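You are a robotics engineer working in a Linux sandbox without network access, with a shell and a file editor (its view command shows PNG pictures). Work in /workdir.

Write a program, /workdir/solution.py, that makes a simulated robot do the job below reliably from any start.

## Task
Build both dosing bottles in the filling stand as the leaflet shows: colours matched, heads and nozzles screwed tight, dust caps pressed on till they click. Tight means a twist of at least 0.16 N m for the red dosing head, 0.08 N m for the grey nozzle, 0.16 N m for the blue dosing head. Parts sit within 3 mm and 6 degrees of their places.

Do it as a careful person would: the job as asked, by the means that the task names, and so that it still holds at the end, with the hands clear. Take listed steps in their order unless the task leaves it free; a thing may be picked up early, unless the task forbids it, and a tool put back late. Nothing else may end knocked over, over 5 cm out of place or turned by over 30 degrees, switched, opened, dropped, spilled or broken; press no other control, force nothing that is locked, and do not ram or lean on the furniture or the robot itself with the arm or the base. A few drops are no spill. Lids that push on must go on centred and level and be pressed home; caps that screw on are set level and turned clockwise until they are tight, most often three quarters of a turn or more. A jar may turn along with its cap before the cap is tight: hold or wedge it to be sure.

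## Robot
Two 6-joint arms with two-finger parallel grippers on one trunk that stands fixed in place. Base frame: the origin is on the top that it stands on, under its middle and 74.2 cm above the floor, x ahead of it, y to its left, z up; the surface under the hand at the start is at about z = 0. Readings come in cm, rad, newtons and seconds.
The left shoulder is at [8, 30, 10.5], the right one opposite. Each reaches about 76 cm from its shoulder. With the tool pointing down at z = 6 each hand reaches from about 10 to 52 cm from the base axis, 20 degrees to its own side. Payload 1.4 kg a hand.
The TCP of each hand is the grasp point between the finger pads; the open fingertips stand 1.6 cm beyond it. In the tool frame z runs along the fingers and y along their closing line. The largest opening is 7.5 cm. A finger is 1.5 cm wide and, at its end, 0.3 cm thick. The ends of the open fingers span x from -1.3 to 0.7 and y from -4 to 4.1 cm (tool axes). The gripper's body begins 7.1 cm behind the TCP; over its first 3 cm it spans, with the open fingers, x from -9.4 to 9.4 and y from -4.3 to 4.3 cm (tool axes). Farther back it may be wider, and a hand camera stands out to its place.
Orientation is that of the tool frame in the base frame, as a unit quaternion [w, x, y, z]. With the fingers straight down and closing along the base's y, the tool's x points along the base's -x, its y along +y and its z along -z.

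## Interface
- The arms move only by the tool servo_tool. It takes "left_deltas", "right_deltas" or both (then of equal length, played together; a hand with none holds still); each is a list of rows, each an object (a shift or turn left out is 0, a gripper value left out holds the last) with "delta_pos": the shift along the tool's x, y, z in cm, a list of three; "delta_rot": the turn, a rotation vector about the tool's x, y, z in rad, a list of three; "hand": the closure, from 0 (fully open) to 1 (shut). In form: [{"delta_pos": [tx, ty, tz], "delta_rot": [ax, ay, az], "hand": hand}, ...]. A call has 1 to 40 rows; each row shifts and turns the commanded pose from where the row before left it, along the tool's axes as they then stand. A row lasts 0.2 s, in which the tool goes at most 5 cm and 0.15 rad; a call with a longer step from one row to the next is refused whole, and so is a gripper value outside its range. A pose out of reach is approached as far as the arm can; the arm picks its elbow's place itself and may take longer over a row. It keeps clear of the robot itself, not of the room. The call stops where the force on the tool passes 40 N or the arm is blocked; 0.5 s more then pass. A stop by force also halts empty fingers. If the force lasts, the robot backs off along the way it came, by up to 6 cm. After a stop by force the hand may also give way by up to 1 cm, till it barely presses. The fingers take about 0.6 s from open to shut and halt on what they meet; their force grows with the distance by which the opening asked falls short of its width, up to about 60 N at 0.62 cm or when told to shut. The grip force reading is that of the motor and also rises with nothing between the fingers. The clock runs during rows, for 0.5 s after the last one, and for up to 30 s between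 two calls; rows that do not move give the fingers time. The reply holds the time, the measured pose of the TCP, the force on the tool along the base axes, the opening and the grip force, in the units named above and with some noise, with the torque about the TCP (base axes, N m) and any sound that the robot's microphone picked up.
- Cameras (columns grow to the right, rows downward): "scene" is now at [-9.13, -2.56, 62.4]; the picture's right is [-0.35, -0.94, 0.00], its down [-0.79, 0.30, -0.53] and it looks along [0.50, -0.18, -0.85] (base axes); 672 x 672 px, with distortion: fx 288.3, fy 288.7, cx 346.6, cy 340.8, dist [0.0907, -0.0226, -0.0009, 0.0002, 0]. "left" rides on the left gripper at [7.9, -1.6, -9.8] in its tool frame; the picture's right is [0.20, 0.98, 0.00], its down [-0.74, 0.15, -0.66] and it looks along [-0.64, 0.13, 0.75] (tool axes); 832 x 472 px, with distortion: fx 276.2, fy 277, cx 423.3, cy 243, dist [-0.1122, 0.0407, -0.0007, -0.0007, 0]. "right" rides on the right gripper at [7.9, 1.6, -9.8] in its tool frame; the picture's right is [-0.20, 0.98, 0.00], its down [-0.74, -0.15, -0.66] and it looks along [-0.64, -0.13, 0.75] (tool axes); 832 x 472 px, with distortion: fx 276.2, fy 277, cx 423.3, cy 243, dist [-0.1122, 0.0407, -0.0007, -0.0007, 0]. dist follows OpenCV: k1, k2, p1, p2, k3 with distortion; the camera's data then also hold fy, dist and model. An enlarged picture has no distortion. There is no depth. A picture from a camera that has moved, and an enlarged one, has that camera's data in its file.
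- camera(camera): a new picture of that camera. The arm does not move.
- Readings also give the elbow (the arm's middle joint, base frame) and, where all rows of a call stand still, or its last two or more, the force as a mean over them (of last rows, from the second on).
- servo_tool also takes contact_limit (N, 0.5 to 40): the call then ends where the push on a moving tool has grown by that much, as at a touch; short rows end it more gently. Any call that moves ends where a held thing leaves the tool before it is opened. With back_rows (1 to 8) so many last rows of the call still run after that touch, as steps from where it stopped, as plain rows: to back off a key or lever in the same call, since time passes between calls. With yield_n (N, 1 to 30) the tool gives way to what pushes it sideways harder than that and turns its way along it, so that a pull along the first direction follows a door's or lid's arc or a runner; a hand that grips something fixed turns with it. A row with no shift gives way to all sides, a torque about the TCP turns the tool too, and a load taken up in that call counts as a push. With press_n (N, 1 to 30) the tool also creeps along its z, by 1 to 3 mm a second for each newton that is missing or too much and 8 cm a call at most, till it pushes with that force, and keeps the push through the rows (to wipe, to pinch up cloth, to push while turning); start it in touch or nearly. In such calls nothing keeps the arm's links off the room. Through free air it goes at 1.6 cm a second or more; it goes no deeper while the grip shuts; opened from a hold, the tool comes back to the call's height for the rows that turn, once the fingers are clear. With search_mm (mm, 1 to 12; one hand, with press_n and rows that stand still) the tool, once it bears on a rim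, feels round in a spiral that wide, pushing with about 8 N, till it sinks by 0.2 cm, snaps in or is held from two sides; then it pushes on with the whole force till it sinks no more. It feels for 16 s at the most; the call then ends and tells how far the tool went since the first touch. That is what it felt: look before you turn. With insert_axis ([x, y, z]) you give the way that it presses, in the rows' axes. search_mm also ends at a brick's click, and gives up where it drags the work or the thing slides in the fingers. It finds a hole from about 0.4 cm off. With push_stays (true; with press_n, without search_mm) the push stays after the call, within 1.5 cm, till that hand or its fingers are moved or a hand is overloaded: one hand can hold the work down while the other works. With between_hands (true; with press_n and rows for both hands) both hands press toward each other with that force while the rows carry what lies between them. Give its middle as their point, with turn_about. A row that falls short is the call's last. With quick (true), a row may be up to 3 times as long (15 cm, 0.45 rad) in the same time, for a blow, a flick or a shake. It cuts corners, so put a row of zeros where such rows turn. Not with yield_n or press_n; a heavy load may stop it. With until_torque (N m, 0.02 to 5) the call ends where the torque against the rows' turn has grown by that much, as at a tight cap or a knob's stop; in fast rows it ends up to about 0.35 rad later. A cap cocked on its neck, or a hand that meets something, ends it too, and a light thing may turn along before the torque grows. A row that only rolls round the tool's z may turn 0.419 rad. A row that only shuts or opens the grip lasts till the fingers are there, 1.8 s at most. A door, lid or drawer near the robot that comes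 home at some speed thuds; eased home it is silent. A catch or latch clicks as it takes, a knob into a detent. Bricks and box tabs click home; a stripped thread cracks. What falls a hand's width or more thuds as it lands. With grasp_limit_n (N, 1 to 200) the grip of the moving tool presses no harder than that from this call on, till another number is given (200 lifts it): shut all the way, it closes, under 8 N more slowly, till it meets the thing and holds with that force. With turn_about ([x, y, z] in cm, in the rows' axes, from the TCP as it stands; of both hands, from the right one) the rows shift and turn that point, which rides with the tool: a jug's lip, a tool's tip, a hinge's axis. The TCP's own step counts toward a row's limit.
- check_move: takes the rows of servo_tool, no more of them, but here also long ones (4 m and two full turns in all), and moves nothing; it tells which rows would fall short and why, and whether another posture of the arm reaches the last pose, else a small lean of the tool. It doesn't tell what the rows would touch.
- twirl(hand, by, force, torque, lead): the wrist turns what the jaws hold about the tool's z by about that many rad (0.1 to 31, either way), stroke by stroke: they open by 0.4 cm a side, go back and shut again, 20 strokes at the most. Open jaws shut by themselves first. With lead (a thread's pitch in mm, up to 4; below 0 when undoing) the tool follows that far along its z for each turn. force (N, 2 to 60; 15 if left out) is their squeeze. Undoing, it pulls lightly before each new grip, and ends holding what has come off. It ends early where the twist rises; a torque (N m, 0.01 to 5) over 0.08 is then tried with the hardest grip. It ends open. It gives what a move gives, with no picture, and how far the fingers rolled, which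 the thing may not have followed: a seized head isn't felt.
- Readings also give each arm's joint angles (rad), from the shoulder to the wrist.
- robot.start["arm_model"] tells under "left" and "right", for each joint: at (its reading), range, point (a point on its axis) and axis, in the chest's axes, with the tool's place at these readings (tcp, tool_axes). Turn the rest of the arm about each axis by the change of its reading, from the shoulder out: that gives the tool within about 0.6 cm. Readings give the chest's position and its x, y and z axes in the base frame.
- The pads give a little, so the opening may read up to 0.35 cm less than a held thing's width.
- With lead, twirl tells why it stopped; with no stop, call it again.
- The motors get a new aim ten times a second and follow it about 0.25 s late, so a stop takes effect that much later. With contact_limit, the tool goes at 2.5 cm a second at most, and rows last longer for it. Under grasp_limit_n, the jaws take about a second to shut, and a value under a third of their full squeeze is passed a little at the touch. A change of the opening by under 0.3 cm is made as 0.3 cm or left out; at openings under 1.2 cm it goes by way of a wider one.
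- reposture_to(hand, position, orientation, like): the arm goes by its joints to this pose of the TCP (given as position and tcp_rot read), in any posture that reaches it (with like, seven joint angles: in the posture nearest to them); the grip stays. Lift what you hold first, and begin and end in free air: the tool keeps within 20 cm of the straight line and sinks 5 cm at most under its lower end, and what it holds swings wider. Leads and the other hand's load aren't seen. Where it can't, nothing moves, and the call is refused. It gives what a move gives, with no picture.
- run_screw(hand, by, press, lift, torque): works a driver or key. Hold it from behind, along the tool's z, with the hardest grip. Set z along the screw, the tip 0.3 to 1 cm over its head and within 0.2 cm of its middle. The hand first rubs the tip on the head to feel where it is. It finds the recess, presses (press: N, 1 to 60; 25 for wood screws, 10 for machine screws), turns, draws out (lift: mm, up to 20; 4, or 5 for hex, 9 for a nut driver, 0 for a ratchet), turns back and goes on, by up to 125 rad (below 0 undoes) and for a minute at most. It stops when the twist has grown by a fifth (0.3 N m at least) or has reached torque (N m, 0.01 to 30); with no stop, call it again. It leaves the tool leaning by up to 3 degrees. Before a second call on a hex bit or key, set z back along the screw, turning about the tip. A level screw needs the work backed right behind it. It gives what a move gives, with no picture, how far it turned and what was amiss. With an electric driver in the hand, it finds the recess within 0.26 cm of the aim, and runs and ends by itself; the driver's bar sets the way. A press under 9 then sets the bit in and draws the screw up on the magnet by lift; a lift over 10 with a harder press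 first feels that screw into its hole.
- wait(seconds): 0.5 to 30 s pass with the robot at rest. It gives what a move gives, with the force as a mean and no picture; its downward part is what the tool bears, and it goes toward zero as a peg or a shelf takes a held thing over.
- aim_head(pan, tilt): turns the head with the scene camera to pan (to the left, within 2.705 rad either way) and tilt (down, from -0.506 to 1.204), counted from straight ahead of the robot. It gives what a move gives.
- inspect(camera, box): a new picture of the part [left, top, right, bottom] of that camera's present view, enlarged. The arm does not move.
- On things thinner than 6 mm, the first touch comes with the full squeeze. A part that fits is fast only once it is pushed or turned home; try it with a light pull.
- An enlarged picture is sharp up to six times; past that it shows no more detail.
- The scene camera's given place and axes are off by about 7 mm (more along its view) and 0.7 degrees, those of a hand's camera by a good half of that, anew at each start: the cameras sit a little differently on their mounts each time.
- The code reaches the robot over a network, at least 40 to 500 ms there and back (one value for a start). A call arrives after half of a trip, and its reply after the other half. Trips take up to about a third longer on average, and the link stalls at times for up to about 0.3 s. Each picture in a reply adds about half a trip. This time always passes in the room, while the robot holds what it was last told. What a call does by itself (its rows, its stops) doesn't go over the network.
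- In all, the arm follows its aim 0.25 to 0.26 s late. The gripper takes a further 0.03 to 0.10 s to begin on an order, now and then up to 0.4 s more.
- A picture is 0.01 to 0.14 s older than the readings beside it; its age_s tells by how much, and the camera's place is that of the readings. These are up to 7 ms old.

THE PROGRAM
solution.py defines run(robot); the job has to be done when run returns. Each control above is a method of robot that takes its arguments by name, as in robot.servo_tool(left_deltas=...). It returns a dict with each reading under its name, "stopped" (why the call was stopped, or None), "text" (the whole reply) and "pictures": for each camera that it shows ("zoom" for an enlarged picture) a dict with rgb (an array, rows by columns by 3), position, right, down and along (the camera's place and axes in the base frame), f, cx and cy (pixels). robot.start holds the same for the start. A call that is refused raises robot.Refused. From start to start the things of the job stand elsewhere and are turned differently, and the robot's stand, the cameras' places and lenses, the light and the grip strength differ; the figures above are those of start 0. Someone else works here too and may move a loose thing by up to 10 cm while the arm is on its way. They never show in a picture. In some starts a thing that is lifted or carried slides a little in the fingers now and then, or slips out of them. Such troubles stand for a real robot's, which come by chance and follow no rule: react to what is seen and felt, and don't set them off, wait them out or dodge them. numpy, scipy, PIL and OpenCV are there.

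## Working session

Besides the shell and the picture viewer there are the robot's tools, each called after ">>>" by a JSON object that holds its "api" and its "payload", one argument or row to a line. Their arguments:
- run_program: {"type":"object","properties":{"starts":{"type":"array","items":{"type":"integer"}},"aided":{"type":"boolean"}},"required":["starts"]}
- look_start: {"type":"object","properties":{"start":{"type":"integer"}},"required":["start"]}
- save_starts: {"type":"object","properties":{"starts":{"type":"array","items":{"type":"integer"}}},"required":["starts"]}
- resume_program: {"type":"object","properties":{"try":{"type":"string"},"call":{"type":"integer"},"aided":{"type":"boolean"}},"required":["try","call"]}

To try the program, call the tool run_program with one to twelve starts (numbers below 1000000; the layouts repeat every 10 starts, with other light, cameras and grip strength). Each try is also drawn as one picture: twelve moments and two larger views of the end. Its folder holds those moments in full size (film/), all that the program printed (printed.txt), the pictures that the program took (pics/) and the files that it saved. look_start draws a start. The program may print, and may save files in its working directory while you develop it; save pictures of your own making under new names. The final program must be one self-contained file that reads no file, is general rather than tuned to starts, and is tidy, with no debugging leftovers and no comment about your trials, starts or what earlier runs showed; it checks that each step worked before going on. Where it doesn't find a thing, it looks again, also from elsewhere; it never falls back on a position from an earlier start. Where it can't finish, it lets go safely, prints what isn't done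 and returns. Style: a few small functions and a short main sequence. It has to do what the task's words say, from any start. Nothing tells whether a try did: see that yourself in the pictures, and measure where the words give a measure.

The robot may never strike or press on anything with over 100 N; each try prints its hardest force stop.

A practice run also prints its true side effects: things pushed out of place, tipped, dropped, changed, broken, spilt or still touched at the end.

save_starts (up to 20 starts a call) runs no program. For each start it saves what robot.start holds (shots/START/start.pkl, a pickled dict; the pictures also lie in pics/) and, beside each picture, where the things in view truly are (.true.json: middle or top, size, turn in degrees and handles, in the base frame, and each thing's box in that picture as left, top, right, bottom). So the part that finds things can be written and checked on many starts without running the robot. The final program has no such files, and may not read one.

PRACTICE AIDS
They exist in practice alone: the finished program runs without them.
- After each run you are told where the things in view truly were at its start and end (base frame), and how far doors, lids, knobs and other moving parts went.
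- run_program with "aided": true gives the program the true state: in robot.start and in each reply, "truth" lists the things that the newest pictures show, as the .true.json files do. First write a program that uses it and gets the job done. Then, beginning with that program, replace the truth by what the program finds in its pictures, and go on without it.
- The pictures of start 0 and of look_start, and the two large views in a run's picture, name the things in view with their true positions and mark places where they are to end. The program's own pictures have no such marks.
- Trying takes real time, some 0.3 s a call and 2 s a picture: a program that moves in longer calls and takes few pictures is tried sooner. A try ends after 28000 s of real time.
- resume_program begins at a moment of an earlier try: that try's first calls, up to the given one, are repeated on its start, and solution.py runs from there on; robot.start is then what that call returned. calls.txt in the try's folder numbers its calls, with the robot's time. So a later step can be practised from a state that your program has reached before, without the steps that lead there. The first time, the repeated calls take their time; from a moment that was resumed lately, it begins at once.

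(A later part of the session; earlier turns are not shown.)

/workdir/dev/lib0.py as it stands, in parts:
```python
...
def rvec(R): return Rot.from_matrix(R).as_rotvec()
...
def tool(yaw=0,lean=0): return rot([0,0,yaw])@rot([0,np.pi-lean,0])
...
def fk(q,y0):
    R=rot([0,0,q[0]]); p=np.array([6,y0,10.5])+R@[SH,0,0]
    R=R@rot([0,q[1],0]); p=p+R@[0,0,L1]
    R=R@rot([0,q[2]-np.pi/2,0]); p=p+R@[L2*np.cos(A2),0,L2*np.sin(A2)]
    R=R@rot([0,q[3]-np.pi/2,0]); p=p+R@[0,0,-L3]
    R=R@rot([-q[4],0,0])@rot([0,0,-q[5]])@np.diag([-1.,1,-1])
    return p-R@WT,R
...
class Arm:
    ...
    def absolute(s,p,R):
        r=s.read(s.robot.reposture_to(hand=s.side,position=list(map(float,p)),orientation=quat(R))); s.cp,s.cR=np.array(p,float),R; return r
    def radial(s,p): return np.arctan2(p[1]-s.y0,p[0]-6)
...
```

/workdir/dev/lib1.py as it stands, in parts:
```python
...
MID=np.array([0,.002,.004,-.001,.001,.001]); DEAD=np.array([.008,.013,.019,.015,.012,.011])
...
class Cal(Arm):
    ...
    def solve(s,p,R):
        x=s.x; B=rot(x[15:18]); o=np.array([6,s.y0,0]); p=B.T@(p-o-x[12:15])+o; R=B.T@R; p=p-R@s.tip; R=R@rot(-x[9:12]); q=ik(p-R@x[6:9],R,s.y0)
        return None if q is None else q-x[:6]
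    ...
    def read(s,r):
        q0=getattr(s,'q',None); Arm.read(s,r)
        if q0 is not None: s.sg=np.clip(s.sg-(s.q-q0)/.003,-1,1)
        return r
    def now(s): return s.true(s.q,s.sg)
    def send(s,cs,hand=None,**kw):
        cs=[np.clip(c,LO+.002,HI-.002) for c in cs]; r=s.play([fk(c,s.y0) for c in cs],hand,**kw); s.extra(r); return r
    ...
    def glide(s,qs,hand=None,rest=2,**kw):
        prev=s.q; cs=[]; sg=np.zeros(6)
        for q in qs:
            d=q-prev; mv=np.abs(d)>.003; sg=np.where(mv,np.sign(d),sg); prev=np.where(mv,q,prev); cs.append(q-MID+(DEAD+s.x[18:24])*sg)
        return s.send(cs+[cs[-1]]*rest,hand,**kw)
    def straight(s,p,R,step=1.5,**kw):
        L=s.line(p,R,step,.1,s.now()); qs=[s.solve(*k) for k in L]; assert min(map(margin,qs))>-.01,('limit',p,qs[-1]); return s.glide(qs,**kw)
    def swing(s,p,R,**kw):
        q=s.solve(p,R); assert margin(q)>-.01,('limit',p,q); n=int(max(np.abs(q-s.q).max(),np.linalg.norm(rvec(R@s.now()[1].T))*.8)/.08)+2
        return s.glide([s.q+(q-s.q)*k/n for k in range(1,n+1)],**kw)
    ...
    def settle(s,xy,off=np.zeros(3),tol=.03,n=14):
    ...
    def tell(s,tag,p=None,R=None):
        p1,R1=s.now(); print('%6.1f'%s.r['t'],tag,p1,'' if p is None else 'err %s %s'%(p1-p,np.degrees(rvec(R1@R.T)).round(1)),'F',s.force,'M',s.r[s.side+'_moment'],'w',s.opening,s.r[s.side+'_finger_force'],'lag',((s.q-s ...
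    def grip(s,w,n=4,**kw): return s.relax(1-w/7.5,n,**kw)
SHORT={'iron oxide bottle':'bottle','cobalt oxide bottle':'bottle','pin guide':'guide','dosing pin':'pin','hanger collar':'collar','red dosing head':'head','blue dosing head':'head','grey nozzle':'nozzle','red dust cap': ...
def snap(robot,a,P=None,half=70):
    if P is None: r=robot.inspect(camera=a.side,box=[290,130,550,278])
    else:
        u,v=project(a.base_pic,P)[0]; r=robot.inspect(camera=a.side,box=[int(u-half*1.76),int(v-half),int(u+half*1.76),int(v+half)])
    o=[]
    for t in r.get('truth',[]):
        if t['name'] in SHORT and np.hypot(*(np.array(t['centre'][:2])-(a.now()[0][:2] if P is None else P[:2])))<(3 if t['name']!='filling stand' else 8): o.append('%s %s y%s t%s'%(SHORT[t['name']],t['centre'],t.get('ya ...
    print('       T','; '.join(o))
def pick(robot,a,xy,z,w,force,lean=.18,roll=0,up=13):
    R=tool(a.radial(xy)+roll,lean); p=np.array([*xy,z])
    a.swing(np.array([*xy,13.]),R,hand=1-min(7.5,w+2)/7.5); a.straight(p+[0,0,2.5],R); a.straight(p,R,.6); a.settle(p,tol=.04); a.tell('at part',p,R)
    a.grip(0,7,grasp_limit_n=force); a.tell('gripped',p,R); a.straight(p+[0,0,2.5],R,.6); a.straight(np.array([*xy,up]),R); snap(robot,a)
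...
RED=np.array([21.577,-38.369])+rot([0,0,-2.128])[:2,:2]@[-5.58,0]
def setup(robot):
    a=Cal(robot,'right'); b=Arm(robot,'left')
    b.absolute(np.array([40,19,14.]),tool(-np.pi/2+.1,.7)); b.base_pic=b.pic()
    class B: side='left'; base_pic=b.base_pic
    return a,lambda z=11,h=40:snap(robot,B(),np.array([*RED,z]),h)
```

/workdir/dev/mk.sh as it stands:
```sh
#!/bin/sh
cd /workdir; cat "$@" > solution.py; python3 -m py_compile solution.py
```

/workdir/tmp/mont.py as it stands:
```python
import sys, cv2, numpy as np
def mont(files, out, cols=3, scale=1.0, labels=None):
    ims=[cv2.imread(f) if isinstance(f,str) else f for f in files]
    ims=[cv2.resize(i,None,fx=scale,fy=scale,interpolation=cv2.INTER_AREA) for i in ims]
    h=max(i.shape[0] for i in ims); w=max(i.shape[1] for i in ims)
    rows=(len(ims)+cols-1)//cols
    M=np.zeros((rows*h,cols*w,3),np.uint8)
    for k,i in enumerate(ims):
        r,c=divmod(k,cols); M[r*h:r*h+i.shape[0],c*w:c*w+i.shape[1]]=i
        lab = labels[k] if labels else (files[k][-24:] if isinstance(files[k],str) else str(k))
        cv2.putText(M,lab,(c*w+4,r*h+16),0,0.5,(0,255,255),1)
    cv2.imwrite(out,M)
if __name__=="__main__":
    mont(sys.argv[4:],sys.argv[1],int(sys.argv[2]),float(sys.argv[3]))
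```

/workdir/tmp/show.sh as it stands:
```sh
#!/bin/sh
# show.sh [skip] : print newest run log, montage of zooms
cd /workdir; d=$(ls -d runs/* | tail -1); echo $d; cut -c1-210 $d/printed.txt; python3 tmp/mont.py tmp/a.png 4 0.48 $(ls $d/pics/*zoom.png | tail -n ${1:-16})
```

>>> {"api": "run_program", "payload": {
  "starts": [3],
  "aided": true
}}

```text
start 3: the program ran to its end; ended at 110 s after 84 calls; force stops 0; side effects: none; picture: runs/016_start3/film.png
truly, at the start (base frame, cm): filling stand middle [21.6, -38.4, 1.4], turned -122.0 degrees; iron oxide bottle middle [21.0, -2.6, 5.0], turned -84.0 degrees; pin guide middle [15.6, -15.2, 1.5], turned -84.0 degrees; dosing pin middle [21.8, -8.6, 3.0], turned -84.0 degrees; hanger collar middle [14.5, -3.3, 0.8], turned -84.0 degrees; cobalt oxide bottle middle [19.0, -75.0, 5.0], turned -103.0 degrees; pin guide middle [15.2, -61.8, 1.5], turned -103.0 degrees; dosing pin middle [20.5, -69.2, 3.0], turned -103.0 degrees; hanger collar middle [12.6, -73.5, 0.8], turned -103.0 degrees; red dosing head middle [22.8, -20.6, 3.1], turned 96.0 degrees; grey nozzle middle [16.2, -21.2, 1.7], turned 96.0 degrees; red dust cap middle [15.0, -9.3, 2.5], turned 96.0 degrees; blue dosing head middle [23.0, -57.4, 3.1], turned 77.0 degrees; grey nozzle middle [16.5, -55.9, 1.7], turned 77.0 degrees; blue dust cap middle [13.9, -67.7, 2.5], turned 77.0 degrees; dosing bottle leaflet middle [44.6, -28.7, 13.3], turned -90.0 degrees
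truly, at the end (base frame, cm): filling stand middle [21.6, -38.4, 1.4], turned -122.0 degrees; iron oxide bottle middle [24.5, -33.7, 5.4], turned -157.0 degrees; pin guide middle [24.4, -33.7, 10.1], turned -103.0 degrees; dosing pin middle [24.4, -33.7, 11.2], turned -149.0 degrees; hanger collar middle [14.5, -3.3, 0.8], turned -84.0 degrees; cobalt oxide bottle middle [19.0, -75.0, 5.0], turned -103.0 degrees; pin guide middle [15.2, -61.8, 1.5], turned -103.0 degrees; dosing pin middle [20.5, -69.2, 3.0], turned -103.0 degrees; hanger collar middle [12.6, -73.5, 0.8], turned -103.0 degrees; red dosing head middle [22.8, -20.6, 3.1], turned 96.0 degrees; grey nozzle middle [16.2, -21.2, 1.7], turned 96.0 degrees; red dust cap middle [15.1, -9.3, 2.5], turned 96.0 degrees; blue dosing head middle [23.0, -57.4, 3.1], turned 77.0 degrees; grey nozzle middle [16.5, -55.9, 1.7], turned 77.0 degrees; blue dust cap middle [13.9, -67.7, 2.5], turned 77.0 degrees; towel middle [32.5, 18.2, 1.7], its own corners [[28.6, 10.9, 0.1], [24.9, 20.5, 0.1], [29.6, 32.8, 0.1], [45.9, 15.1, 0.1]], 34% lying open
0 t1
  69.4 dipped [ 24.626 -33.666  12.669] err [ 0.098 -0.033 -0.631] [ 0.5  2.  -0.1] F [ 0.2  0.1 -0.9] M [0.0, 0.02, -0.03] w 1.3 30.5 lag [  0 -11   2   0   0   3]
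  71.0 down [ 24.464 -33.659  12.022] err [-0.064 -0.026  0.122] [ 0.1  0.2 -0.2] F [ 1.4 -0.2  2.9] M [0.04, 0.08, -0.01] w 1.3 29.8 lag [-11  16 -20  22 -13   2]
       T stand [21.6, -38.4, 1.4] y-122.0 t0; bottle [24.5, -33.7, 5.4] y-157.0 t0; guide [24.5, -33.7, 10.1] y-101.0 t1
       T stand [21.6, -38.4, 1.4] y-122.0 t0; bottle [24.5, -33.7, 5.4] y-157.0 t0; guide [24.5, -33.7, 10.1] y-101.0 t1
       T stand [21.6, -38.4, 1.4] y-122.0 t0; bottle [24.5, -33.7, 5.4] y-157.0 t0; guide [24.5, -33.7, 10.1] y-101.0 t0
       T stand [21.6, -38.4, 1.4] y-122.0 t0; bottle [24.5, -33.7, 5.4] y-157.0 t0; guide [24.5, -33.7, 10.1] y-101.0 t0
   settled 5 [0.042 0.035]
  87.7 at part [21.792 -8.585  4.985] err [0.042 0.035 0.085] [ 0.5 -0.3  0. ] F [ 1.3  0.9 -0.6] M [-0.03, 0.02, 0.02] w 2.99 0.0 lag [ 0  3  3 -1  1  1]
  90.5 gripped [21.782 -8.587  4.988] err [0.032 0.033 0.088] [ 0.5 -0.3  0.1] F [ 0.1 -0.6 -0.2] M [0.03, 0.0, -0.07] w 1.04 25.9 lag [-1  1  5 -2 -1 -1]
       T pin [21.8, -8.7, 11.0] y-85.0 t1
 100.2 over [ 24.549 -33.592  15.905] err [ 0.022  0.041 -0.095] [ 0.1 -0.1 -0.1] F [ 1.3 -0.5  1. ] M [0.0, 0.05, -0.03] w 1.04 26.1 lag [ -8  14 -11  10   1  15]
   settled 1 [0.009 0.026]
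       T stand [21.6, -38.4, 1.4] y-122.0 t0; bottle [24.5, -33.7, 5.4] y-157.0 t0; guide [24.5, -33.7, 10.1] y-101.0 t0; pin [24.5, -33.7, 13.9] y-149.0 t0
 103.3 dipped [ 24.719 -33.634  15.341] err [ 0.191 -0.001 -0.659] [ 0.4  1.9 -0.1] F [-0.1  0.5  0.4] M [0.03, -0.02, -0.01] w 1.04 25.7 lag [ -2 -12   2   1   0   1]
 105.8 down [ 24.429 -33.62   13.19 ] err [-0.099  0.013 -0.11 ] [0.  0.3 0.3] F [0.7 0.  0.9] M [0.02, 0.03, -0.01] w 1.04 25.9 lag [  0  16 -11  15   1   8]
       T stand [21.6, -38.4, 1.4] y-122.0 t0; bottle [24.5, -33.7, 5.4] y-157.0 t0; guide [24.4, -33.7, 10.1] y-103.0 t0; pin [24.4, -33.7, 11.2] y-149.0 t1
       T stand [21.6, -38.4, 1.4] y-122.0 t0; bottle [24.5, -33.7, 5.4] y-157.0 t0; guide [24.4, -33.7, 10.1] y-103.0 t0; pin [24.4, -33.7, 11.2] y-149.0 t1
       T stand [21.6, -38.4, 1.4] y-122.0 t0; bottle [24.5, -33.7, 5.4] y-157.0 t0; guide [24.4, -33.7, 10.1] y-103.0 t0; pin [24.4, -33.7, 11.2] y-149.0 t0
       T stand [21.6, -38.4, 1.4] y-122.0 t0; bottle [24.5, -33.7, 5.4] y-157.0 t0; guide [24.4, -33.7, 10.1] y-103.0 t0; pin [24.4, -33.7, 11.2] y-149.0 t0
```

```bash
cd /workdir; tmp/show.sh 16 | head -24
```

```text
runs/016_start3
   settled 3 [0.015 0.032]
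  13.2 at part [21.021 -2.605  5.095] err [0.015 0.032 0.195] [ 0.3 -0.5  0. ] F [ 0.  -1.2 -0.3] M [0.01, -0.04, 0.03] w 6.01 0.0 lag [-2  2  4 -3  0 -1]
  15.3 gripped [21.021 -2.605  5.099] err [0.015 0.032 0.199] [ 0.4 -0.5 -0.1] F [ 0.2 -0.1  0.4] M [-0.04, 0.0, -0.01] w 3.85 50.8 lag [ 0  0  6 -3  2  3]
       T bottle [21.0, -2.9, 12.4] y-84.0 t2
  26.8 over [ 24.293 -33.524   7.77 ] err [-0.235  0.109  0.22 ] [0.3 0.7 0.4] F [ 0.3 -0.8  7.8] M [-0.08, 0.17, -0.02] w 3.85 51.4 lag [ -7 -10 -25  35   8   6]
   settled 10 [ 0.004 -0.019]
       T stand [21.6, -38.4, 1.4] y-122.0 t0; bottle [24.5, -33.7, 7.4] y-157.0 t0
  37.2 dipped [ 24.657 -33.66    7.174] err [ 0.129 -0.027 -0.376] [0.2 1.7 0.3] F [ 0.5  0.5 -0.8] M [0.0, -0.02, 0.0] w 3.85 51.2 lag [ -1 -10   3 -10  -1   1]
  39.7 down [ 24.515 -33.629   5.789] err [-0.012  0.004  0.589] [-0.1 -0.4  0.2] F [ 1.7 -0.7  6.3] M [0.06, 0.16, 0.05] w 3.85 50.7 lag [ -1   1 -29  35   0 -14]
       T stand [21.6, -38.4, 1.4] y-122.0 t0; bottle [24.5, -33.7, 5.4] y-157.0 t0
       T stand [21.6, -38.4, 1.4] y-122.0 t0; bottle [24.5, -33.7, 5.4] y-157.0 t0
       T stand [21.6, -38.4, 1.4] y-122.0 t0; bottle [24.5, -33.7, 5.4] y-157.0 t0
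   settled 0 [-0.045  0.009]
  52.8 at part [ 15.578 -15.208   3.355] err [-0.045  0.009 -0.045] [ 0.1  0.2 -0. ] F [-0.4 -0.6 -0.2] M [-0.02, 0.01, 0.0] w 3.35 0.0 lag [-2  1  4 -1 -2  1]
  54.8 gripped [ 15.597 -15.158   3.421] err [-0.026  0.059  0.021] [0.2 0.1 0. ] F [-0.3  1.1 -0.1] M [-0.01, 0.03, 0.0] w 1.3 30.1 lag [-3  0  2  0 -2  0]
       T guide [15.6, -15.3, 11.1] y-84.0 t1
  64.7 over [ 24.507 -33.656  13.244] err [-0.021 -0.023 -0.056] [ 0.1  0.1 -0.2] F [ 1.3 -0.3  0.2] M [0.02, 0.04, 0.01] w 1.3 30.2 lag [-10  15 -13  13 -13  -9]
   settled 3 [-0.018 -0.008]
       T stand [21.6, -38.4, 1.4] y-122.0 t0; bottle [24.5, -33.7, 5.4] y-157.0 t0; guide [24.5, -33.7, 11.4] y-101.0 t1
  69.4 dipped [ 24.626 -33.666  12.669] err [ 0.098 -0.033 -0.631] [ 0.5  2.  -0.1] F [ 0.2  0.1 -0.9] M [0.0, 0.02, -0.03] w 1.3 30.5 lag [  0 -11   2   0   0   3]
  71.0 down [ 24.464 -33.659  12.022] err [-0.064 -0.026  0.122] [ 0.1  0.2 -0.2] F [ 1.4 -0.2  2.9] M [0.04, 0.08, -0.01] w 1.3 29.8 lag [-11  16 -20  22 -13   2]
       T stand [21.6, -38.4, 1.4] y-122.0 t0; bottle [24.5, -33.7, 5.4] y-157.0 t0; guide [24.5, -33.7, 10.1] y-101.0 t1
       T stand [21.6, -38.4, 1.4] y-122.0 t0; bottle [24.5, -33.7, 5.4] y-157.0 t0; guide [24.5, -33.7, 10.1] y-101.0 t1
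```

View /workdir/tmp/a.png

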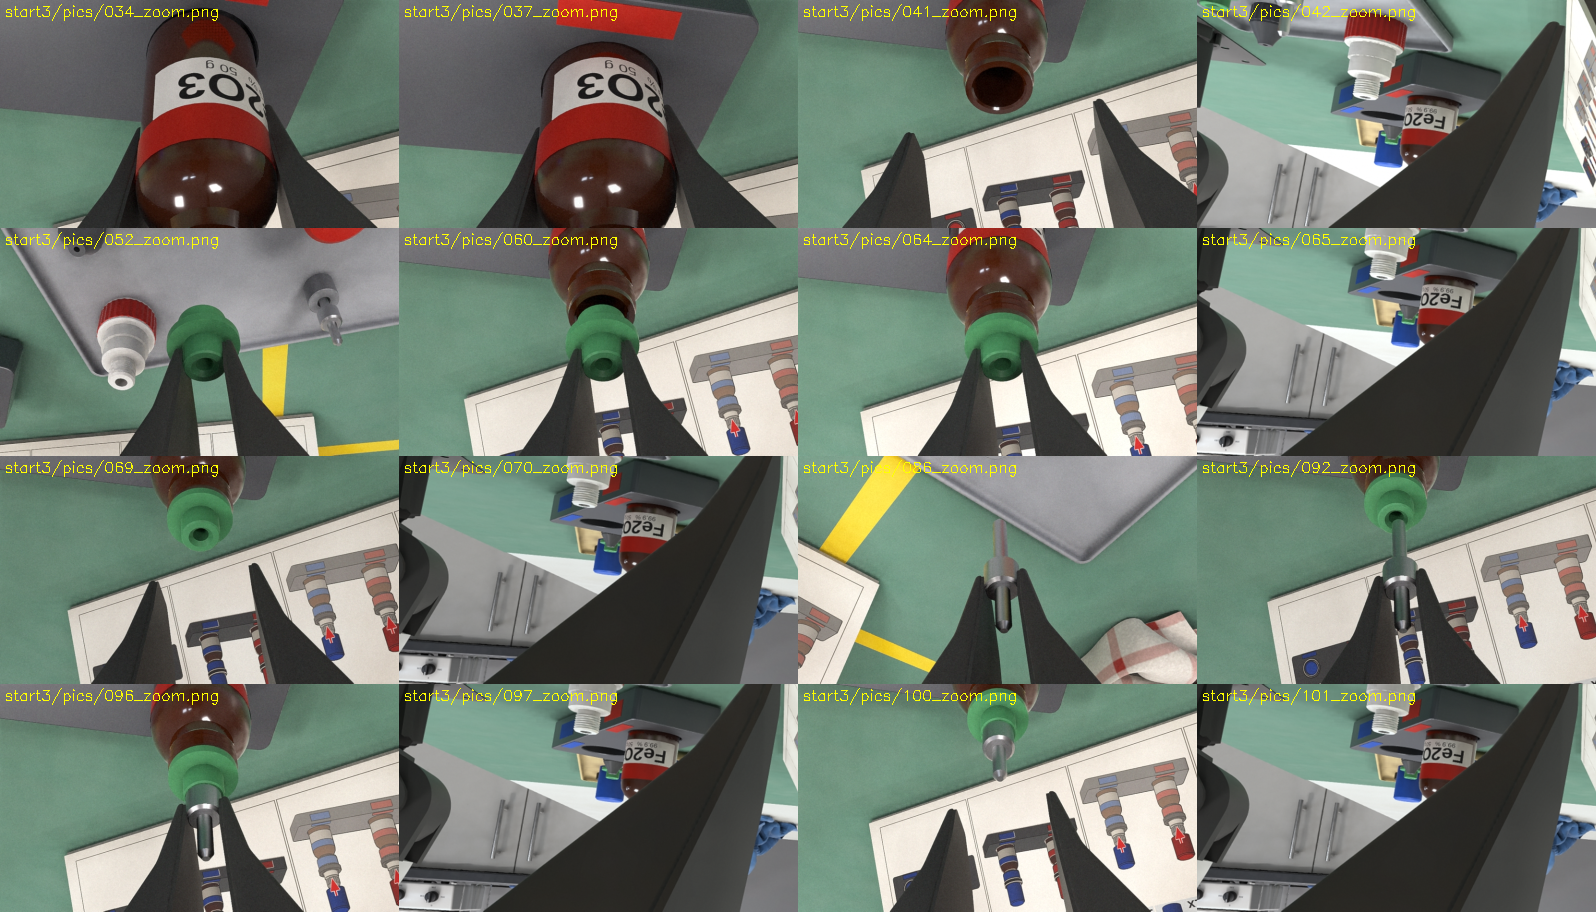

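```bash
cd /workdir
python3 - <<'E'
s=open('dev/lib1.py').read()
s=s.replace("tool(-np.pi/2+.1,.7)); b.base_pic","tool(-np.pi/2-.32,.7)); b.base_pic")
s+='''
def tr(a):
    o=[]
    for t in a.r.get('truth',[]):
        if t['name'] in SHORT and np.hypot(*(np.array(t['centre'][:2])-RED))<(2 if t['name']!='filling stand' else 8): o.append('%s %s y%s t%s'%(SHORT[t['name']],t['centre'],t.get('yaw'),t.get('tilt')))
    return '; '.join(o)
def resync(a): a.absolute(a.p+[0,0,.5],a.R)
'''
open('dev/lib1.py','w').write(s)
E
cat > dev/e8.py <<'E'
def run(robot):
    a,side=setup(robot); resync(a); side(); 
    a.swing(np.array([22.8,-24,17.5]),tool(.3,.18))
    pick(robot,a,(22.801,-20.553),2.6,3.6,40,lean=0,roll=-.5,up=15)
    xy=RED; R=tool(a.radial(xy)+1.2,0); foot=R.T@[0,0,-2.2]
    a.swing(np.array([24,-27,16.6]),tool(a.radial(xy)+.8,0))
    p=np.array([*xy,16.6]); a.swing(p,R); a.settle(p,foot); a.tell('over',p,R); snap(robot,a); side(13)
    for z in (15,14,13.2,12.6,12.2,11.8,11.4):
        p[2]=z; a.straight(p,R,.4); a.tell('down',p,R); print('      ',tr(a))
        if a.now()[0][2]-z>.3: break
        a.settle(p,foot,.05)
    snap(robot,a); side(12)
E
dev/mk.sh dev/lib0.py dev/lib1.py dev/e8.py
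```

```text
(no output)
```

>>> {"api": "resume_program", "payload": {
  "try": "016_start3",
  "call": 84,
  "aided": true
}}

```text
start 3: the program crashed; ended at 110 s after 1 calls; force stops 0; side effects: none; picture: runs/017_start3/film.png
truly, at the start (base frame, cm): filling stand middle [21.6, -38.4, 1.4], turned -122.0 degrees; iron oxide bottle middle [21.0, -2.6, 5.0], turned -84.0 degrees; pin guide middle [15.6, -15.2, 1.5], turned -84.0 degrees; dosing pin middle [21.8, -8.6, 3.0], turned -84.0 degrees; hanger collar middle [14.5, -3.3, 0.8], turned -84.0 degrees; cobalt oxide bottle middle [19.0, -75.0, 5.0], turned -103.0 degrees; pin guide middle [15.2, -61.8, 1.5], turned -103.0 degrees; dosing pin middle [20.5, -69.2, 3.0], turned -103.0 degrees; hanger collar middle [12.6, -73.5, 0.8], turned -103.0 degrees; red dosing head middle [22.8, -20.6, 3.1], turned 96.0 degrees; grey nozzle middle [16.2, -21.2, 1.7], turned 96.0 degrees; red dust cap middle [15.0, -9.3, 2.5], turned 96.0 degrees; blue dosing head middle [23.0, -57.4, 3.1], turned 77.0 degrees; grey nozzle middle [16.5, -55.9, 1.7], turned 77.0 degrees; blue dust cap middle [13.9, -67.7, 2.5], turned 77.0 degrees; dosing bottle leaflet middle [44.6, -28.7, 13.3], turned -90.0 degrees
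truly, at the end (base frame, cm): filling stand middle [21.6, -38.4, 1.4], turned -122.0 degrees; iron oxide bottle middle [24.5, -33.7, 5.4], turned -157.0 degrees; pin guide middle [24.4, -33.7, 10.1], turned -103.0 degrees; dosing pin middle [24.4, -33.7, 11.2], turned -149.0 degrees; hanger collar middle [14.5, -3.3, 0.8], turned -84.0 degrees; cobalt oxide bottle middle [19.0, -75.0, 5.0], turned -103.0 degrees; pin guide middle [15.2, -61.8, 1.5], turned -103.0 degrees; dosing pin middle [20.5, -69.2, 3.0], turned -103.0 degrees; hanger collar middle [12.6, -73.5, 0.8], turned -103.0 degrees; red dosing head middle [22.8, -20.6, 3.1], turned 96.0 degrees; grey nozzle middle [16.2, -21.2, 1.7], turned 96.0 degrees; red dust cap middle [15.1, -9.3, 2.5], turned 96.0 degrees; blue dosing head middle [23.0, -57.4, 3.1], turned 77.0 degrees; grey nozzle middle [16.5, -55.9, 1.7], turned 77.0 degrees; blue dust cap middle [13.9, -67.7, 2.5], turned 77.0 degrees; towel middle [32.5, 18.2, 1.7], its own corners [[28.6, 10.9, 0.1], [24.9, 20.5, 0.1], [29.6, 32.8, 0.1], [45.9, 15.1, 0.1]], 34% lying open
Traceback (most recent call last):
  File "solution.py", line 170, in run
    a,side=setup(robot); resync(a); side();
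           ~~~~~^^^^^^^
  File "solution.py", line 159, in setup
    b.absolute(np.array([40,19,14.]),tool(-np.pi/2-.32,.7)); b.base_pic=b.pic()
    ~~~~~~~~~~^^^^^^^^^^^^^^^^^^^^^^^^^^^^^^^^^^^^^^^^^^^^^
  File "solution.py", line 64, in absolute
    r=s.read(s.robot.reposture_to(hand=s.side,position=list(map(float,p)),orientation=quat(R))); s.cp,s.cR=np.array(p,float),R; return r
             ~~~~~~~~~~~~~~~~~~~~^^^^^^^^^^^^^^^^^^^^^^^^^^^^^^^^^^^^^^^^^^^^^^^^^^^^^^^^^^^^^
Refused: it found no way there; nothing moved
```

```bash
cd /workdir; tmp/show.sh 8 | head -14
```

```text
runs/017_start3
Traceback (most recent call last):
  File "solution.py", line 170, in run
    a,side=setup(robot); resync(a); side();
           ~~~~~^^^^^^^
  File "solution.py", line 159, in setup
    b.absolute(np.array([40,19,14.]),tool(-np.pi/2-.32,.7)); b.base_pic=b.pic()
    ~~~~~~~~~~^^^^^^^^^^^^^^^^^^^^^^^^^^^^^^^^^^^^^^^^^^^^^
  File "solution.py", line 64, in absolute
    r=s.read(s.robot.reposture_to(hand=s.side,position=list(map(float,p)),orientation=quat(R))); s.cp,s.cR=np.array(p,float),R; return r
```

View /workdir/tmp/a.png

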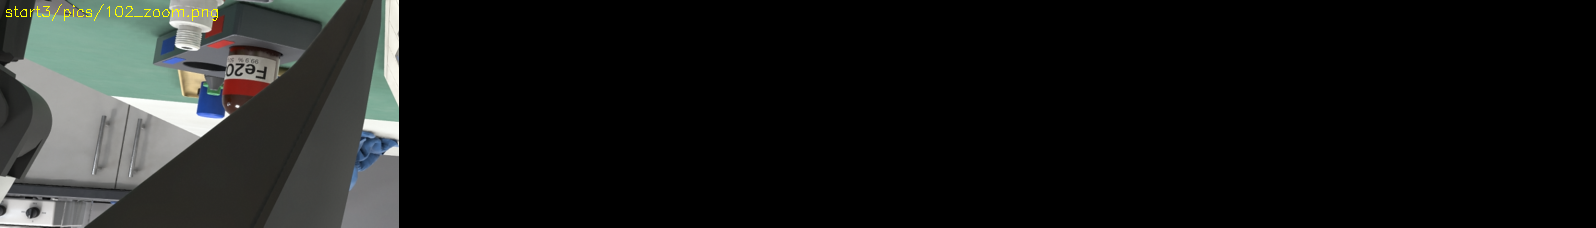

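```bash
cd /workdir; sed -i 's/tool(-np.pi\/2-.32,.7)/tool(-np.pi\/2-.25,.7)/' dev/lib1.py; dev/mk.sh dev/lib0.py dev/lib1.py dev/e8.py
```

```text
(no output)
```

>>> {"api": "resume_program", "payload": {
  "try": "016_start3",
  "call": 84,
  "aided": true
}}

```text
start 3: the program ran to its end; ended at 174 s after 60 calls; force stops 0; side effects: dh head0 is still touched; picture: runs/018_start3/film.png
truly, at the start (base frame, cm): filling stand middle [21.6, -38.4, 1.4], turned -122.0 degrees; iron oxide bottle middle [21.0, -2.6, 5.0], turned -84.0 degrees; pin guide middle [15.6, -15.2, 1.5], turned -84.0 degrees; dosing pin middle [21.8, -8.6, 3.0], turned -84.0 degrees; hanger collar middle [14.5, -3.3, 0.8], turned -84.0 degrees; cobalt oxide bottle middle [19.0, -75.0, 5.0], turned -103.0 degrees; pin guide middle [15.2, -61.8, 1.5], turned -103.0 degrees; dosing pin middle [20.5, -69.2, 3.0], turned -103.0 degrees; hanger collar middle [12.6, -73.5, 0.8], turned -103.0 degrees; red dosing head middle [22.8, -20.6, 3.1], turned 96.0 degrees; grey nozzle middle [16.2, -21.2, 1.7], turned 96.0 degrees; red dust cap middle [15.0, -9.3, 2.5], turned 96.0 degrees; blue dosing head middle [23.0, -57.4, 3.1], turned 77.0 degrees; grey nozzle middle [16.5, -55.9, 1.7], turned 77.0 degrees; blue dust cap middle [13.9, -67.7, 2.5], turned 77.0 degrees; dosing bottle leaflet middle [44.6, -28.7, 13.3], turned -90.0 degrees
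truly, at the end (base frame, cm): filling stand middle [21.6, -38.4, 1.4], turned -122.0 degrees; iron oxide bottle middle [24.5, -33.7, 5.4], turned -157.0 degrees; hanger collar middle [14.5, -3.3, 0.8], turned -84.0 degrees; cobalt oxide bottle middle [19.0, -75.0, 5.0], turned -103.0 degrees; dosing pin middle [20.5, -69.2, 3.0], turned -103.0 degrees; red dosing head middle [24.5, -33.7, 12.1], turned 153.0 degrees; grey nozzle middle [16.2, -21.2, 1.7], turned 96.0 degrees; red dust cap middle [15.1, -9.3, 2.5], turned 96.0 degrees; blue dosing head middle [23.0, -57.4, 3.1], turned 77.0 degrees; grey nozzle middle [16.5, -55.9, 1.7], turned 77.0 degrees; blue dust cap middle [13.9, -67.7, 2.5], turned 77.0 degrees; towel middle [32.5, 18.2, 1.7], its own corners [[28.6, 10.9, 0.1], [24.9, 20.5, 0.1], [29.6, 32.8, 0.1], [45.9, 15.1, 0.1]], 34% lying open; dosing bottle leaflet middle [44.6, -28.7, 13.3], turned -90.0 degrees; grey head tray middle [18.7, -11.9, 1.0], turned -84.0 degrees; beige head tray middle [17.9, -65.5, 1.0], turned -103.0 degrees
 -38.4, 1.4] y-122.0 t0; bottle [24.5, -33.7, 5.4] y-157.0 t0; guide [24.4, -33.7, 10.1] y-103.0 t0; pin [24.4, -33.7, 11.2] y-149.0 t0; head [24.6, -33.6, 14.5] y153.0 t0
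   settled 1 [0.022 0.05 ]
 157.2 down [ 24.553 -33.583  13.113] err [ 0.025  0.05  -0.087] [ 0.1 -0.1 -0.1] F [1.7 0.2 0.7] M [-0.01, 0.03, -0.01] w 3.49 39.3 lag [  1  14 -12   9   0   4]
       stand [21.6, -38.4, 1.4] y-122.0 t0; bottle [24.5, -33.7, 5.4] y-157.0 t0; guide [24.4, -33.7, 10.1] y-103.0 t0; pin [24.4, -33.7, 11.2] y-149.0 t0; head [24.5, -33.7, 13.7] y153.0 t0
   settled 2 [0.011 0.046]
 161.1 down [ 24.546 -33.587  12.492] err [ 0.018  0.046 -0.108] [ 0.1 -0.  -0.1] F [ 0.1 -0.6  0.4] M [0.01, 0.03, -0.02] w 3.49 39.4 lag [  1   3 -12  10   1  17]
       stand [21.6, -38.4, 1.4] y-122.0 t0; bottle [24.5, -33.7, 5.4] y-157.0 t0; guide [24.4, -33.7, 10.1] y-103.0 t0; pin [24.4, -33.7, 11.2] y-149.0 t0; head [24.5, -33.7, 13.0] y153.0 t0
   settled 1 [-0.003  0.045]
 163.9 down [ 24.499 -33.588  12.124] err [-0.029  0.045 -0.076] [ 0.1  0.1 -0. ] F [ 1.  -0.1  0.5] M [-0.01, 0.07, 0.01] w 3.49 39.2 lag [  0   3 -13  13   0   3]
       stand [21.6, -38.4, 1.4] y-122.0 t0; bottle [24.5, -33.7, 5.4] y-157.0 t0; guide [24.4, -33.7, 10.1] y-103.0 t0; pin [24.4, -33.7, 11.2] y-149.0 t0; head [24.5, -33.7, 12.7] y153.0 t0
   settled 1 [-0.018  0.044]
 166.8 down [ 24.5   -33.589  11.756] err [-0.028  0.044 -0.044] [ 0.1  0.1 -0. ] F [1.4 0.  0.1] M [0.02, 0.0, -0.02] w 3.49 39.7 lag [  0   3 -14  14   0  15]
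       stand [21.6, -38.4, 1.4] y-122.0 t0; bottle [24.5, -33.7, 5.4] y-157.0 t0; guide [24.5, -33.7, 10.1] y-103.0 t0; pin [24.4, -33.7, 11.2] y-149.0 t0; head [24.5, -33.7, 12.3] y153.0 t0
   settled 1 [-0.038  0.035]
 169.7 down [ 24.466 -33.589  11.563] err [-0.062  0.044  0.163] [ 0.1  0.1 -0. ] F [ 1.5 -0.1  4.9] M [0.1, 0.04, 0.03] w 3.49 38.8 lag [  9   1 -21  23   0   2]
       stand [21.6, -38.4, 1.4] y-122.0 t0; bottle [24.5, -33.7, 5.4] y-157.0 t0; guide [24.5, -33.7, 10.1] y-103.0 t0; pin [24.4, -33.7, 11.2] y-149.0 t0; head [24.5, -33.7, 12.1] y153.0 t0
   settled 4 [-0.066  0.026]
       T stand [21.6, -38.4, 1.4] y-122.0 t0; bottle [24.5, -33.7, 5.4] y-157.0 t0; guide [24.5, -33.7, 10.1] y-103.0 t0; pin [24.4, -33.7, 11.2] y-149.0 t0; head [24.5, -33.7, 12.1] y153.0 t0
       T stand [21.6, -38.4, 1.4] y-122.0 t0; bottle [24.5, -33.7, 5.4] y-157.0 t0; guide [24.5, -33.7, 10.1] y-103.0 t0; pin [24.4, -33.7, 11.2] y-149.0 t0; head [24.5, -33.7, 12.1] y153.0 t0
```

```bash
cd /workdir; tmp/show.sh 8 | head -8
```

```text
runs/018_start3
       T stand [21.6, -38.4, 1.4] y-122.0 t0; bottle [24.5, -33.7, 5.4] y-157.0 t0; guide [24.4, -33.7, 10.1] y-103.0 t0; pin [24.4, -33.7, 11.2] y-149.0 t0
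   settled 1 [-0.022 -0.005]
 122.6 at part [ 22.779 -20.558   2.6  ] err [-0.022 -0.005 -0.   ] [-0.  -0.1  0.1] F [ 1.1 -0.7  0.3] M [0.03, 0.01, -0.01] w 5.54 0.1 lag [ 0  1  4 -1  1  1]
 125.4 gripped [ 22.766 -20.565   2.609] err [-0.035 -0.012  0.009] [-0.1 -0.1  0. ] F [ 0.9 -0.2  1.4] M [0.01, 0.05, -0.01] w 3.49 39.5 lag [0 2 4 0 3 3]
       T head [22.6, -20.7, 15.7] y96.0 t0
   settled 13 [0.148 0.014]
 148.6 over [ 24.666 -33.636  16.482] err [ 0.138 -0.003 -0.118] [ 0.4 -0.3 -0.3] F [-0.7  0.2 -0.3] M [0.01, 0.02, -0.02] w 3.49 38.8 lag [-1  3  3 -1  1  3]
```

View /workdir/tmp/a.png

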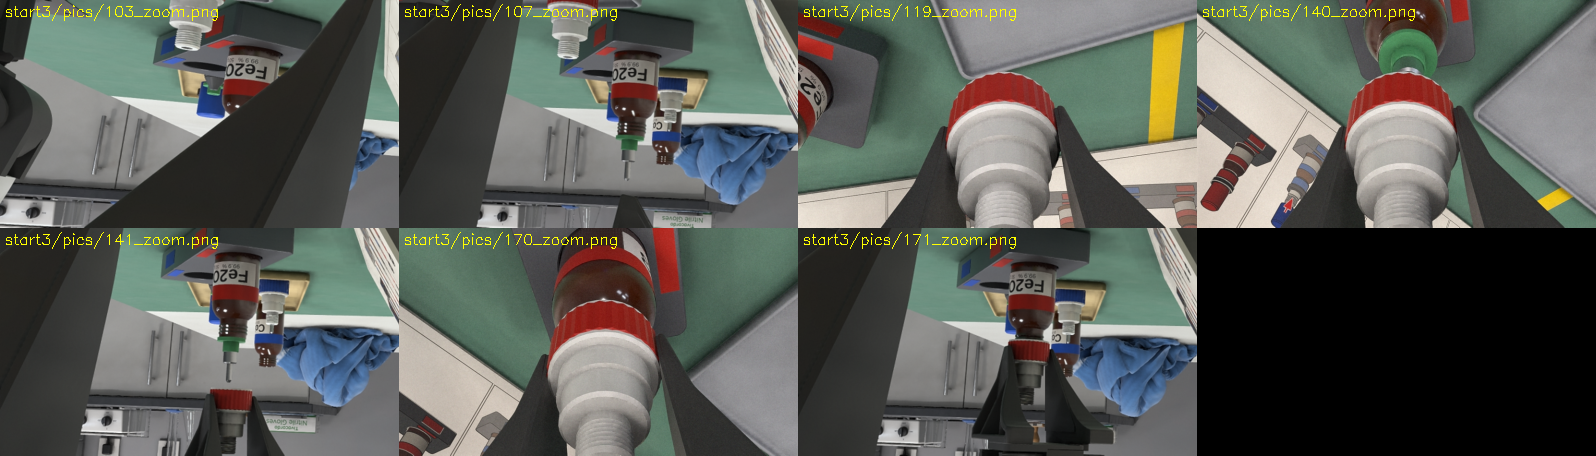

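```bash
cd /workdir; tail -3 runs/018_start3/calls.txt; cat > dev/e9.py <<'E'
def adopt(robot):
    a=Cal(robot,'right'); a.cp,a.cR=fk(a.q-MID,a.y0); return a
def stroke(a,xy,yaw0,yaw1,press,step=.3):
    yaw=yaw0
    while yaw>yaw1:
        z=a.now()[0][2]; qs=[a.solve(np.array([*xy,z-press]),tool(yaw-step*k/3,0)) for k in (1,2,3)]; yaw-=step
        qz=a.solve(np.array([*xy,z]),tool(yaw,0)); d=np.sign(qs[2]-qs[0])*(np.abs(qs[2]-qs[0])>.004)
        a.send([q-MID+DEAD*d*[1,0,0,0,0,1]*.8 for q in qs]+[qs[2]-MID+DEAD*d*[1,0,0,0,0,1]*.8])
        p,R=a.now(); print('yaw %.2f'%yaw,p,np.degrees(rvec(R@tool(yaw,0).T)).round(1),'F',a.force,'Mz',a.r['right_moment'][2],'lag6 %.3f'%(a.q-a.c)[5],tr(a).replace('stand [21.6, -38.4, 1.4] y-122.0 t0;','').replace('24.5, -33.7, ',''))
        if abs((a.q-a.c)[5])>.07: return True
def run(robot):
    a=adopt(robot); y=a.radial(RED); xy=a.now()[0][:2]
    for i in range(3):
        if stroke(a,xy,y+1.2,y-1.4,.6): break
        a.grip(4.6); z=a.now()[0][2]
        a.glide([a.solve(np.array([*xy,z]),tool(t,0)) for t in np.linspace(y-1.4,y+1.2,20)]); a.settle(xy,tol=.05); a.grip(0,6); a.tell('regrip')
    a.grip(5); snap(robot,a); print(tr(a))
E
dev/mk.sh dev/lib0.py dev/lib1.py dev/e9.py
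```

```text
142 174.0 s servo_tool
143 174.1 s inspect
144 174.3 s inspect
```

>>> {"api": "resume_program", "payload": {
  "try": "018_start3",
  "call": 144,
  "aided": true
}}

```text
start 3: the program ran to its end; ended at 254 s after 55 calls; force stops 0; side effects: none; picture: runs/019_start3/film.png
truly, at the start (base frame, cm): filling stand middle [21.6, -38.4, 1.4], turned -122.0 degrees; iron oxide bottle middle [21.0, -2.6, 5.0], turned -84.0 degrees; pin guide middle [15.6, -15.2, 1.5], turned -84.0 degrees; dosing pin middle [21.8, -8.6, 3.0], turned -84.0 degrees; hanger collar middle [14.5, -3.3, 0.8], turned -84.0 degrees; cobalt oxide bottle middle [19.0, -75.0, 5.0], turned -103.0 degrees; pin guide middle [15.2, -61.8, 1.5], turned -103.0 degrees; dosing pin middle [20.5, -69.2, 3.0], turned -103.0 degrees; hanger collar middle [12.6, -73.5, 0.8], turned -103.0 degrees; red dosing head middle [22.8, -20.6, 3.1], turned 96.0 degrees; grey nozzle middle [16.2, -21.2, 1.7], turned 96.0 degrees; red dust cap middle [15.0, -9.3, 2.5], turned 96.0 degrees; blue dosing head middle [23.0, -57.4, 3.1], turned 77.0 degrees; grey nozzle middle [16.5, -55.9, 1.7], turned 77.0 degrees; blue dust cap middle [13.9, -67.7, 2.5], turned 77.0 degrees; dosing bottle leaflet middle [44.6, -28.7, 13.3], turned -90.0 degrees
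truly, at the end (base frame, cm): filling stand middle [21.6, -38.4, 1.4], turned -122.0 degrees; iron oxide bottle middle [24.6, -33.8, 5.4], turned -179.0 degrees; hanger collar middle [14.5, -3.3, 0.8], turned -84.0 degrees; red dosing head middle [24.6, -33.8, 11.8], turned 52.0 degrees; grey nozzle middle [16.2, -21.2, 1.7], turned 96.0 degrees; red dust cap middle [15.1, -9.3, 2.5], turned 96.0 degrees; blue dust cap middle [13.9, -67.7, 2.5], turned 77.0 degrees; towel middle [32.5, 18.2, 1.7], its own corners [[28.6, 10.9, 0.1], [24.9, 20.5, 0.1], [29.6, 32.8, 0.1], [45.9, 15.1, 0.1]], 34% lying open; dosing bottle leaflet middle [44.6, -28.7, 13.3], turned -90.0 degrees; grey head tray middle [18.7, -11.9, 1.0], turned -84.0 degrees; beige head tray middle [17.9, -65.5, 1.0], turned -103.0 degrees
 F [0.5 0.3 5.9] Mz 0.02 lag6 -0.018  bottle [5.4] y-172.0 t1; guide [24.4, -33.7, 10.1] y-118.0 t1; pin [24.3, -33.7, 11.2] y-164.0 t1; head [24.4, -33.7, 11.9] y-171.0 t1
yaw 0.41 [ 24.343 -33.657  11.182] [-0.4 -1.   1.1] F [-0.3  1.2  5.6] Mz 0.06 lag6 -0.019  bottle [5.4] y-173.0 t2; guide [24.4, -33.7, 10.1] y-119.0 t2; pin [24.3, -33.7, 11.2] y-165.0 t2; head [24.3, -33.7, 11.9] y172.0 t2
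yaw 0.11 [ 24.357 -33.628  11.171] [-0.4 -1.   1.3] F [-0.4  0.1  6.2] Mz 0.07 lag6 -0.021  bottle [5.4] y-173.0 t2; guide [24.4, -33.7, 10.1] y-119.0 t2; pin [24.3, -33.6, 11.2] y-165.0 t2; head [24.3, -33.7, 11.9] y155.0 t2
yaw -0.19 [ 24.361 -33.609  11.149] [-0.5 -0.9  1.2] F [-0.6  1.   6.8] Mz 0.03 lag6 -0.018  bottle [5.4] y-174.0 t2; guide [24.3, -33.6, 10.1] y-119.0 t2; pin [24.3, -33.6, 11.2] y-165.0 t2; head [24.3, -33.6, 11.9] y138.0 t2
yaw -0.49 [ 24.452 -33.638  11.138] [-0.4 -0.7  1.2] F [-0.6  0.3  0.8] Mz 0.04 lag6 -0.021  bottle [5.4] y-174.0 t1; guide [24.4, -33.7, 10.1] y-120.0 t1; pin [24.3, -33.6, 11.2] y-166.0 t1; head [24.4, -33.7, 11.8] y120.0 t1
yaw -0.79 [ 24.639 -33.653  11.104] [-0.3 -0.1  1.2] F [ 0.7 -0.8  4.9] Mz 0.04 lag6 -0.020  bottle [24.6, -33.7, 5.4] y-176.0 t0; guide [10.1] y-121.0 t0; pin [11.2] y-167.0 t0; head [24.6, -33.7, 11.8] y103.0 t1
yaw -1.09 [ 24.632 -33.596  11.092] [-0.4 -0.2  1.2] F [ 0.4 -2.2  5.3] Mz 0.06 lag6 -0.016  bottle [24.6, -33.7, 5.4] y-177.0 t1; guide [24.5, -33.6, 10.1] y-123.0 t1; pin [24.5, -33.6, 11.2] y-169.0 t1; head [24.5, -33.6, 11.8] y86.0 t1
yaw -1.39 [ 24.627 -33.587  11.078] [-0.4 -0.2  1.2] F [ 1.  -0.8  5.6] Mz 0.06 lag6 -0.017  bottle [5.4] y-178.0 t1; guide [24.5, -33.6, 10.1] y-124.0 t1; pin [24.4, -33.6, 11.2] y-170.0 t1; head [24.5, -33.6, 11.8] y69.0 t1
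yaw -1.69 [ 24.652 -33.589  11.081] [-0.3 -0.1  1.3] F [ 0.3 -1.8  5.9] Mz 0.04 lag6 -0.017  bottle [5.4] y-179.0 t1; guide [24.5, -33.6, 10.1] y-124.0 t1; pin [24.5, -33.6, 11.2] y-170.0 t1; head [24.5, -33.6, 11.8] y52.0 t1
   settled 8 [0.033 0.018]
 252.8 regrip [ 24.519 -33.645  10.894]  F [0.5 0.7 0.8] M [0.03, 0.03, 0.01] w 3.49 39.4 lag [-1  4  3  0  2  3]
       T stand [21.6, -38.4, 1.4] y-122.0 t0; bottle [24.6, -33.8, 5.4] y-179.0 t0; guide [24.6, -33.8, 10.1] y-124.0 t0; pin [24.6, -33.8, 11.2] y-170.0 t0; head [24.6, -33.8, 11.8] y52.0 t0
stand [21.6, -38.4, 1.4] y-122.0 t0; bottle [24.6, -33.8, 5.4] y-179.0 t0; guide [24.6, -33.8, 10.1] y-124.0 t0; pin [24.6, -33.8, 11.2] y-170.0 t0; head [24.6, -33.8, 11.8] y52.0 t0
```

```bash
cd /workdir; tmp/show.sh 8 | sed 's/guide.*pin/pin/' | head -16
```

```text
runs/019_start3
yaw 0.71 [ 24.259 -33.569  11.592] [-0.  -1.2  1.5] F [-0.6  0.8  7.2] Mz 0.03 lag6 -0.025  bottle [24.4, -33.7, 5.4] y-156.0 t1; pin [24.2, -33.7, 11.2] y-149.0 t1; head [
yaw 0.41 [ 24.304 -33.51   11.582] [-0.2 -1.1  1.1] F [0.2 0.1 5.3] Mz 0.05 lag6 -0.014  bottle [24.4, -33.7, 5.4] y-157.0 t1; pin [24.3, -33.6, 11.2] y-149.0 t1; head [24.
yaw 0.11 [ 24.317 -33.663  11.565] [-0.2 -1.2  1.3] F [-0.2 -0.1  5.3] Mz 0.06 lag6 -0.026  bottle [5.4] y-158.0 t1; pin [24.3, -33.7, 11.2] y-150.0 t1; head [24.3, -33.7, 
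yaw -0.19 [ 24.332 -33.625  11.574] [-0.3 -1.3  1.3] F [-0.9  1.   4.5] Mz 0.04 lag6 -0.023  bottle [24.4, -33.7, 5.4] y-158.0 t1; pin [24.3, -33.7, 11.2] y-150.0 t1; head 
yaw -0.49 [ 24.438 -33.614  11.564] [-0.4 -1.1  1.1] F [-1.2  0.3  1.8] Mz 0.04 lag6 -0.019  bottle [5.4] y-159.0 t1; pin [24.3, -33.7, 11.2] y-151.0 t1; head [24.4, -33.7,
yaw -0.79 [ 24.682 -33.666  11.518] [-0.3 -0.5  1.4] F [ 0.9 -0.7  3.2] Mz 0.06 lag6 -0.023  bottle [24.6, -33.7, 5.4] y-163.0 t0; pin [11.2] y-155.0 t0; head [24.6, -33.7,
yaw -1.09 [ 24.624 -33.759  11.48 ] [-0.2 -0.5  1.2] F [ 0.6 -0.5  3.1] Mz 0.03 lag6 -0.026  bottle [24.6, -33.7, 5.4] y-164.0 t0; pin [11.2] y-156.0 t0; head [12.0] y34.0 t1
yaw -1.39 [ 24.665 -33.678  11.496] [-0.2 -0.4  1.2] F [ 1.6 -0.1  4.5] Mz 0.04 lag6 -0.023  bottle [24.6, -33.7, 5.4] y-164.0 t0; pin [11.2] y-156.0 t0; head [24.6, -33.7, 12.0] y16.0 
yaw -1.69 [ 24.656 -33.663  11.476] [-0.2 -0.4  1.1] F [0.6 0.6 2.9] Mz 0.08 lag6 -0.021  bottle [24.6, -33.7, 5.4] y-164.0 t1; pin [11.2] y-156.0 t1; head [12.0] y-1.0 t1
   settled 4 [ 0.039 -0.015]
 200.0 regrip [ 24.525 -33.693  11.381]  F [-0.3  0.   0. ] M [0.05, 0.01, -0.01] w 3.53 40.1 lag [ 1  1  4 -1  3  2]
yaw 0.71 [ 24.317 -33.583  11.369] [-0.5 -1.2  1.3] F [-1.   1.2  6.2] Mz 0.09 lag6 -0.017  bottle [5.4] y-165.0 t1; pin [24.4, -33.7, 11.2] y-157.0 t1; head [24.4, -33.7, 
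yaw 0.41 [ 24.251 -33.655  11.362] [-0.6 -1.4  1.3] F [0.1 0.4 6.1] Mz 0.04 lag6 -0.020  bottle [5.4] y-165.0 t2; pin [24.3, -33.7, 11.2] y-157.0 t2; head [24.3, -33.7, 12.
yaw 0.11 [ 24.298 -33.654  11.35 ] [-0.6 -1.1  1.2] F [-0.6 -0.6  5.7] Mz 0.03 lag6 -0.018  bottle [5.4] y-165.0 t1; pin [24.4, -33.7, 11.2] y-157.0 t1; head [24.4, -33.7, 
yaw -0.19 [ 24.25  -33.651  11.343] [-0.5 -1.3  1.2] F [-0.3  0.1  5.4] Mz 0.04 lag6 -0.021  bottle [5.4] y-165.0 t2; pin [24.3, -33.7, 11.2] y-158.0 t2; head [24.3, -33.7,
```

```bash
cd /workdir; tail -4 runs/019_start3/calls.txt; python3 - <<'E'
s=open('dev/e9.py').read()
s=s.replace("xy=a.now()[0][:2]\n","xy=a.now()[0][:2]; a.grip(0,6)\n").replace("range(3)","range(2)")
s=s.replace("tr(a).replace('stand [21.6, -38.4, 1.4] y-122.0 t0;','').replace('24.5, -33.7, ','')","[k for k in tr(a).split(';') if 'bottle' in k or 'head' in k or 'nozz' in k or ('stand' in k and '[21.6, -38.4, 1.4] y-122.0 t0' not in k)]")
open('dev/e9.py','w').write(s)
E
dev/mk.sh dev/lib0.py dev/lib1.py dev/e9.py
```

```text
196 250.9 s servo_tool
197 252.8 s servo_tool
198 254.2 s servo_tool
199 254.3 s inspect
```

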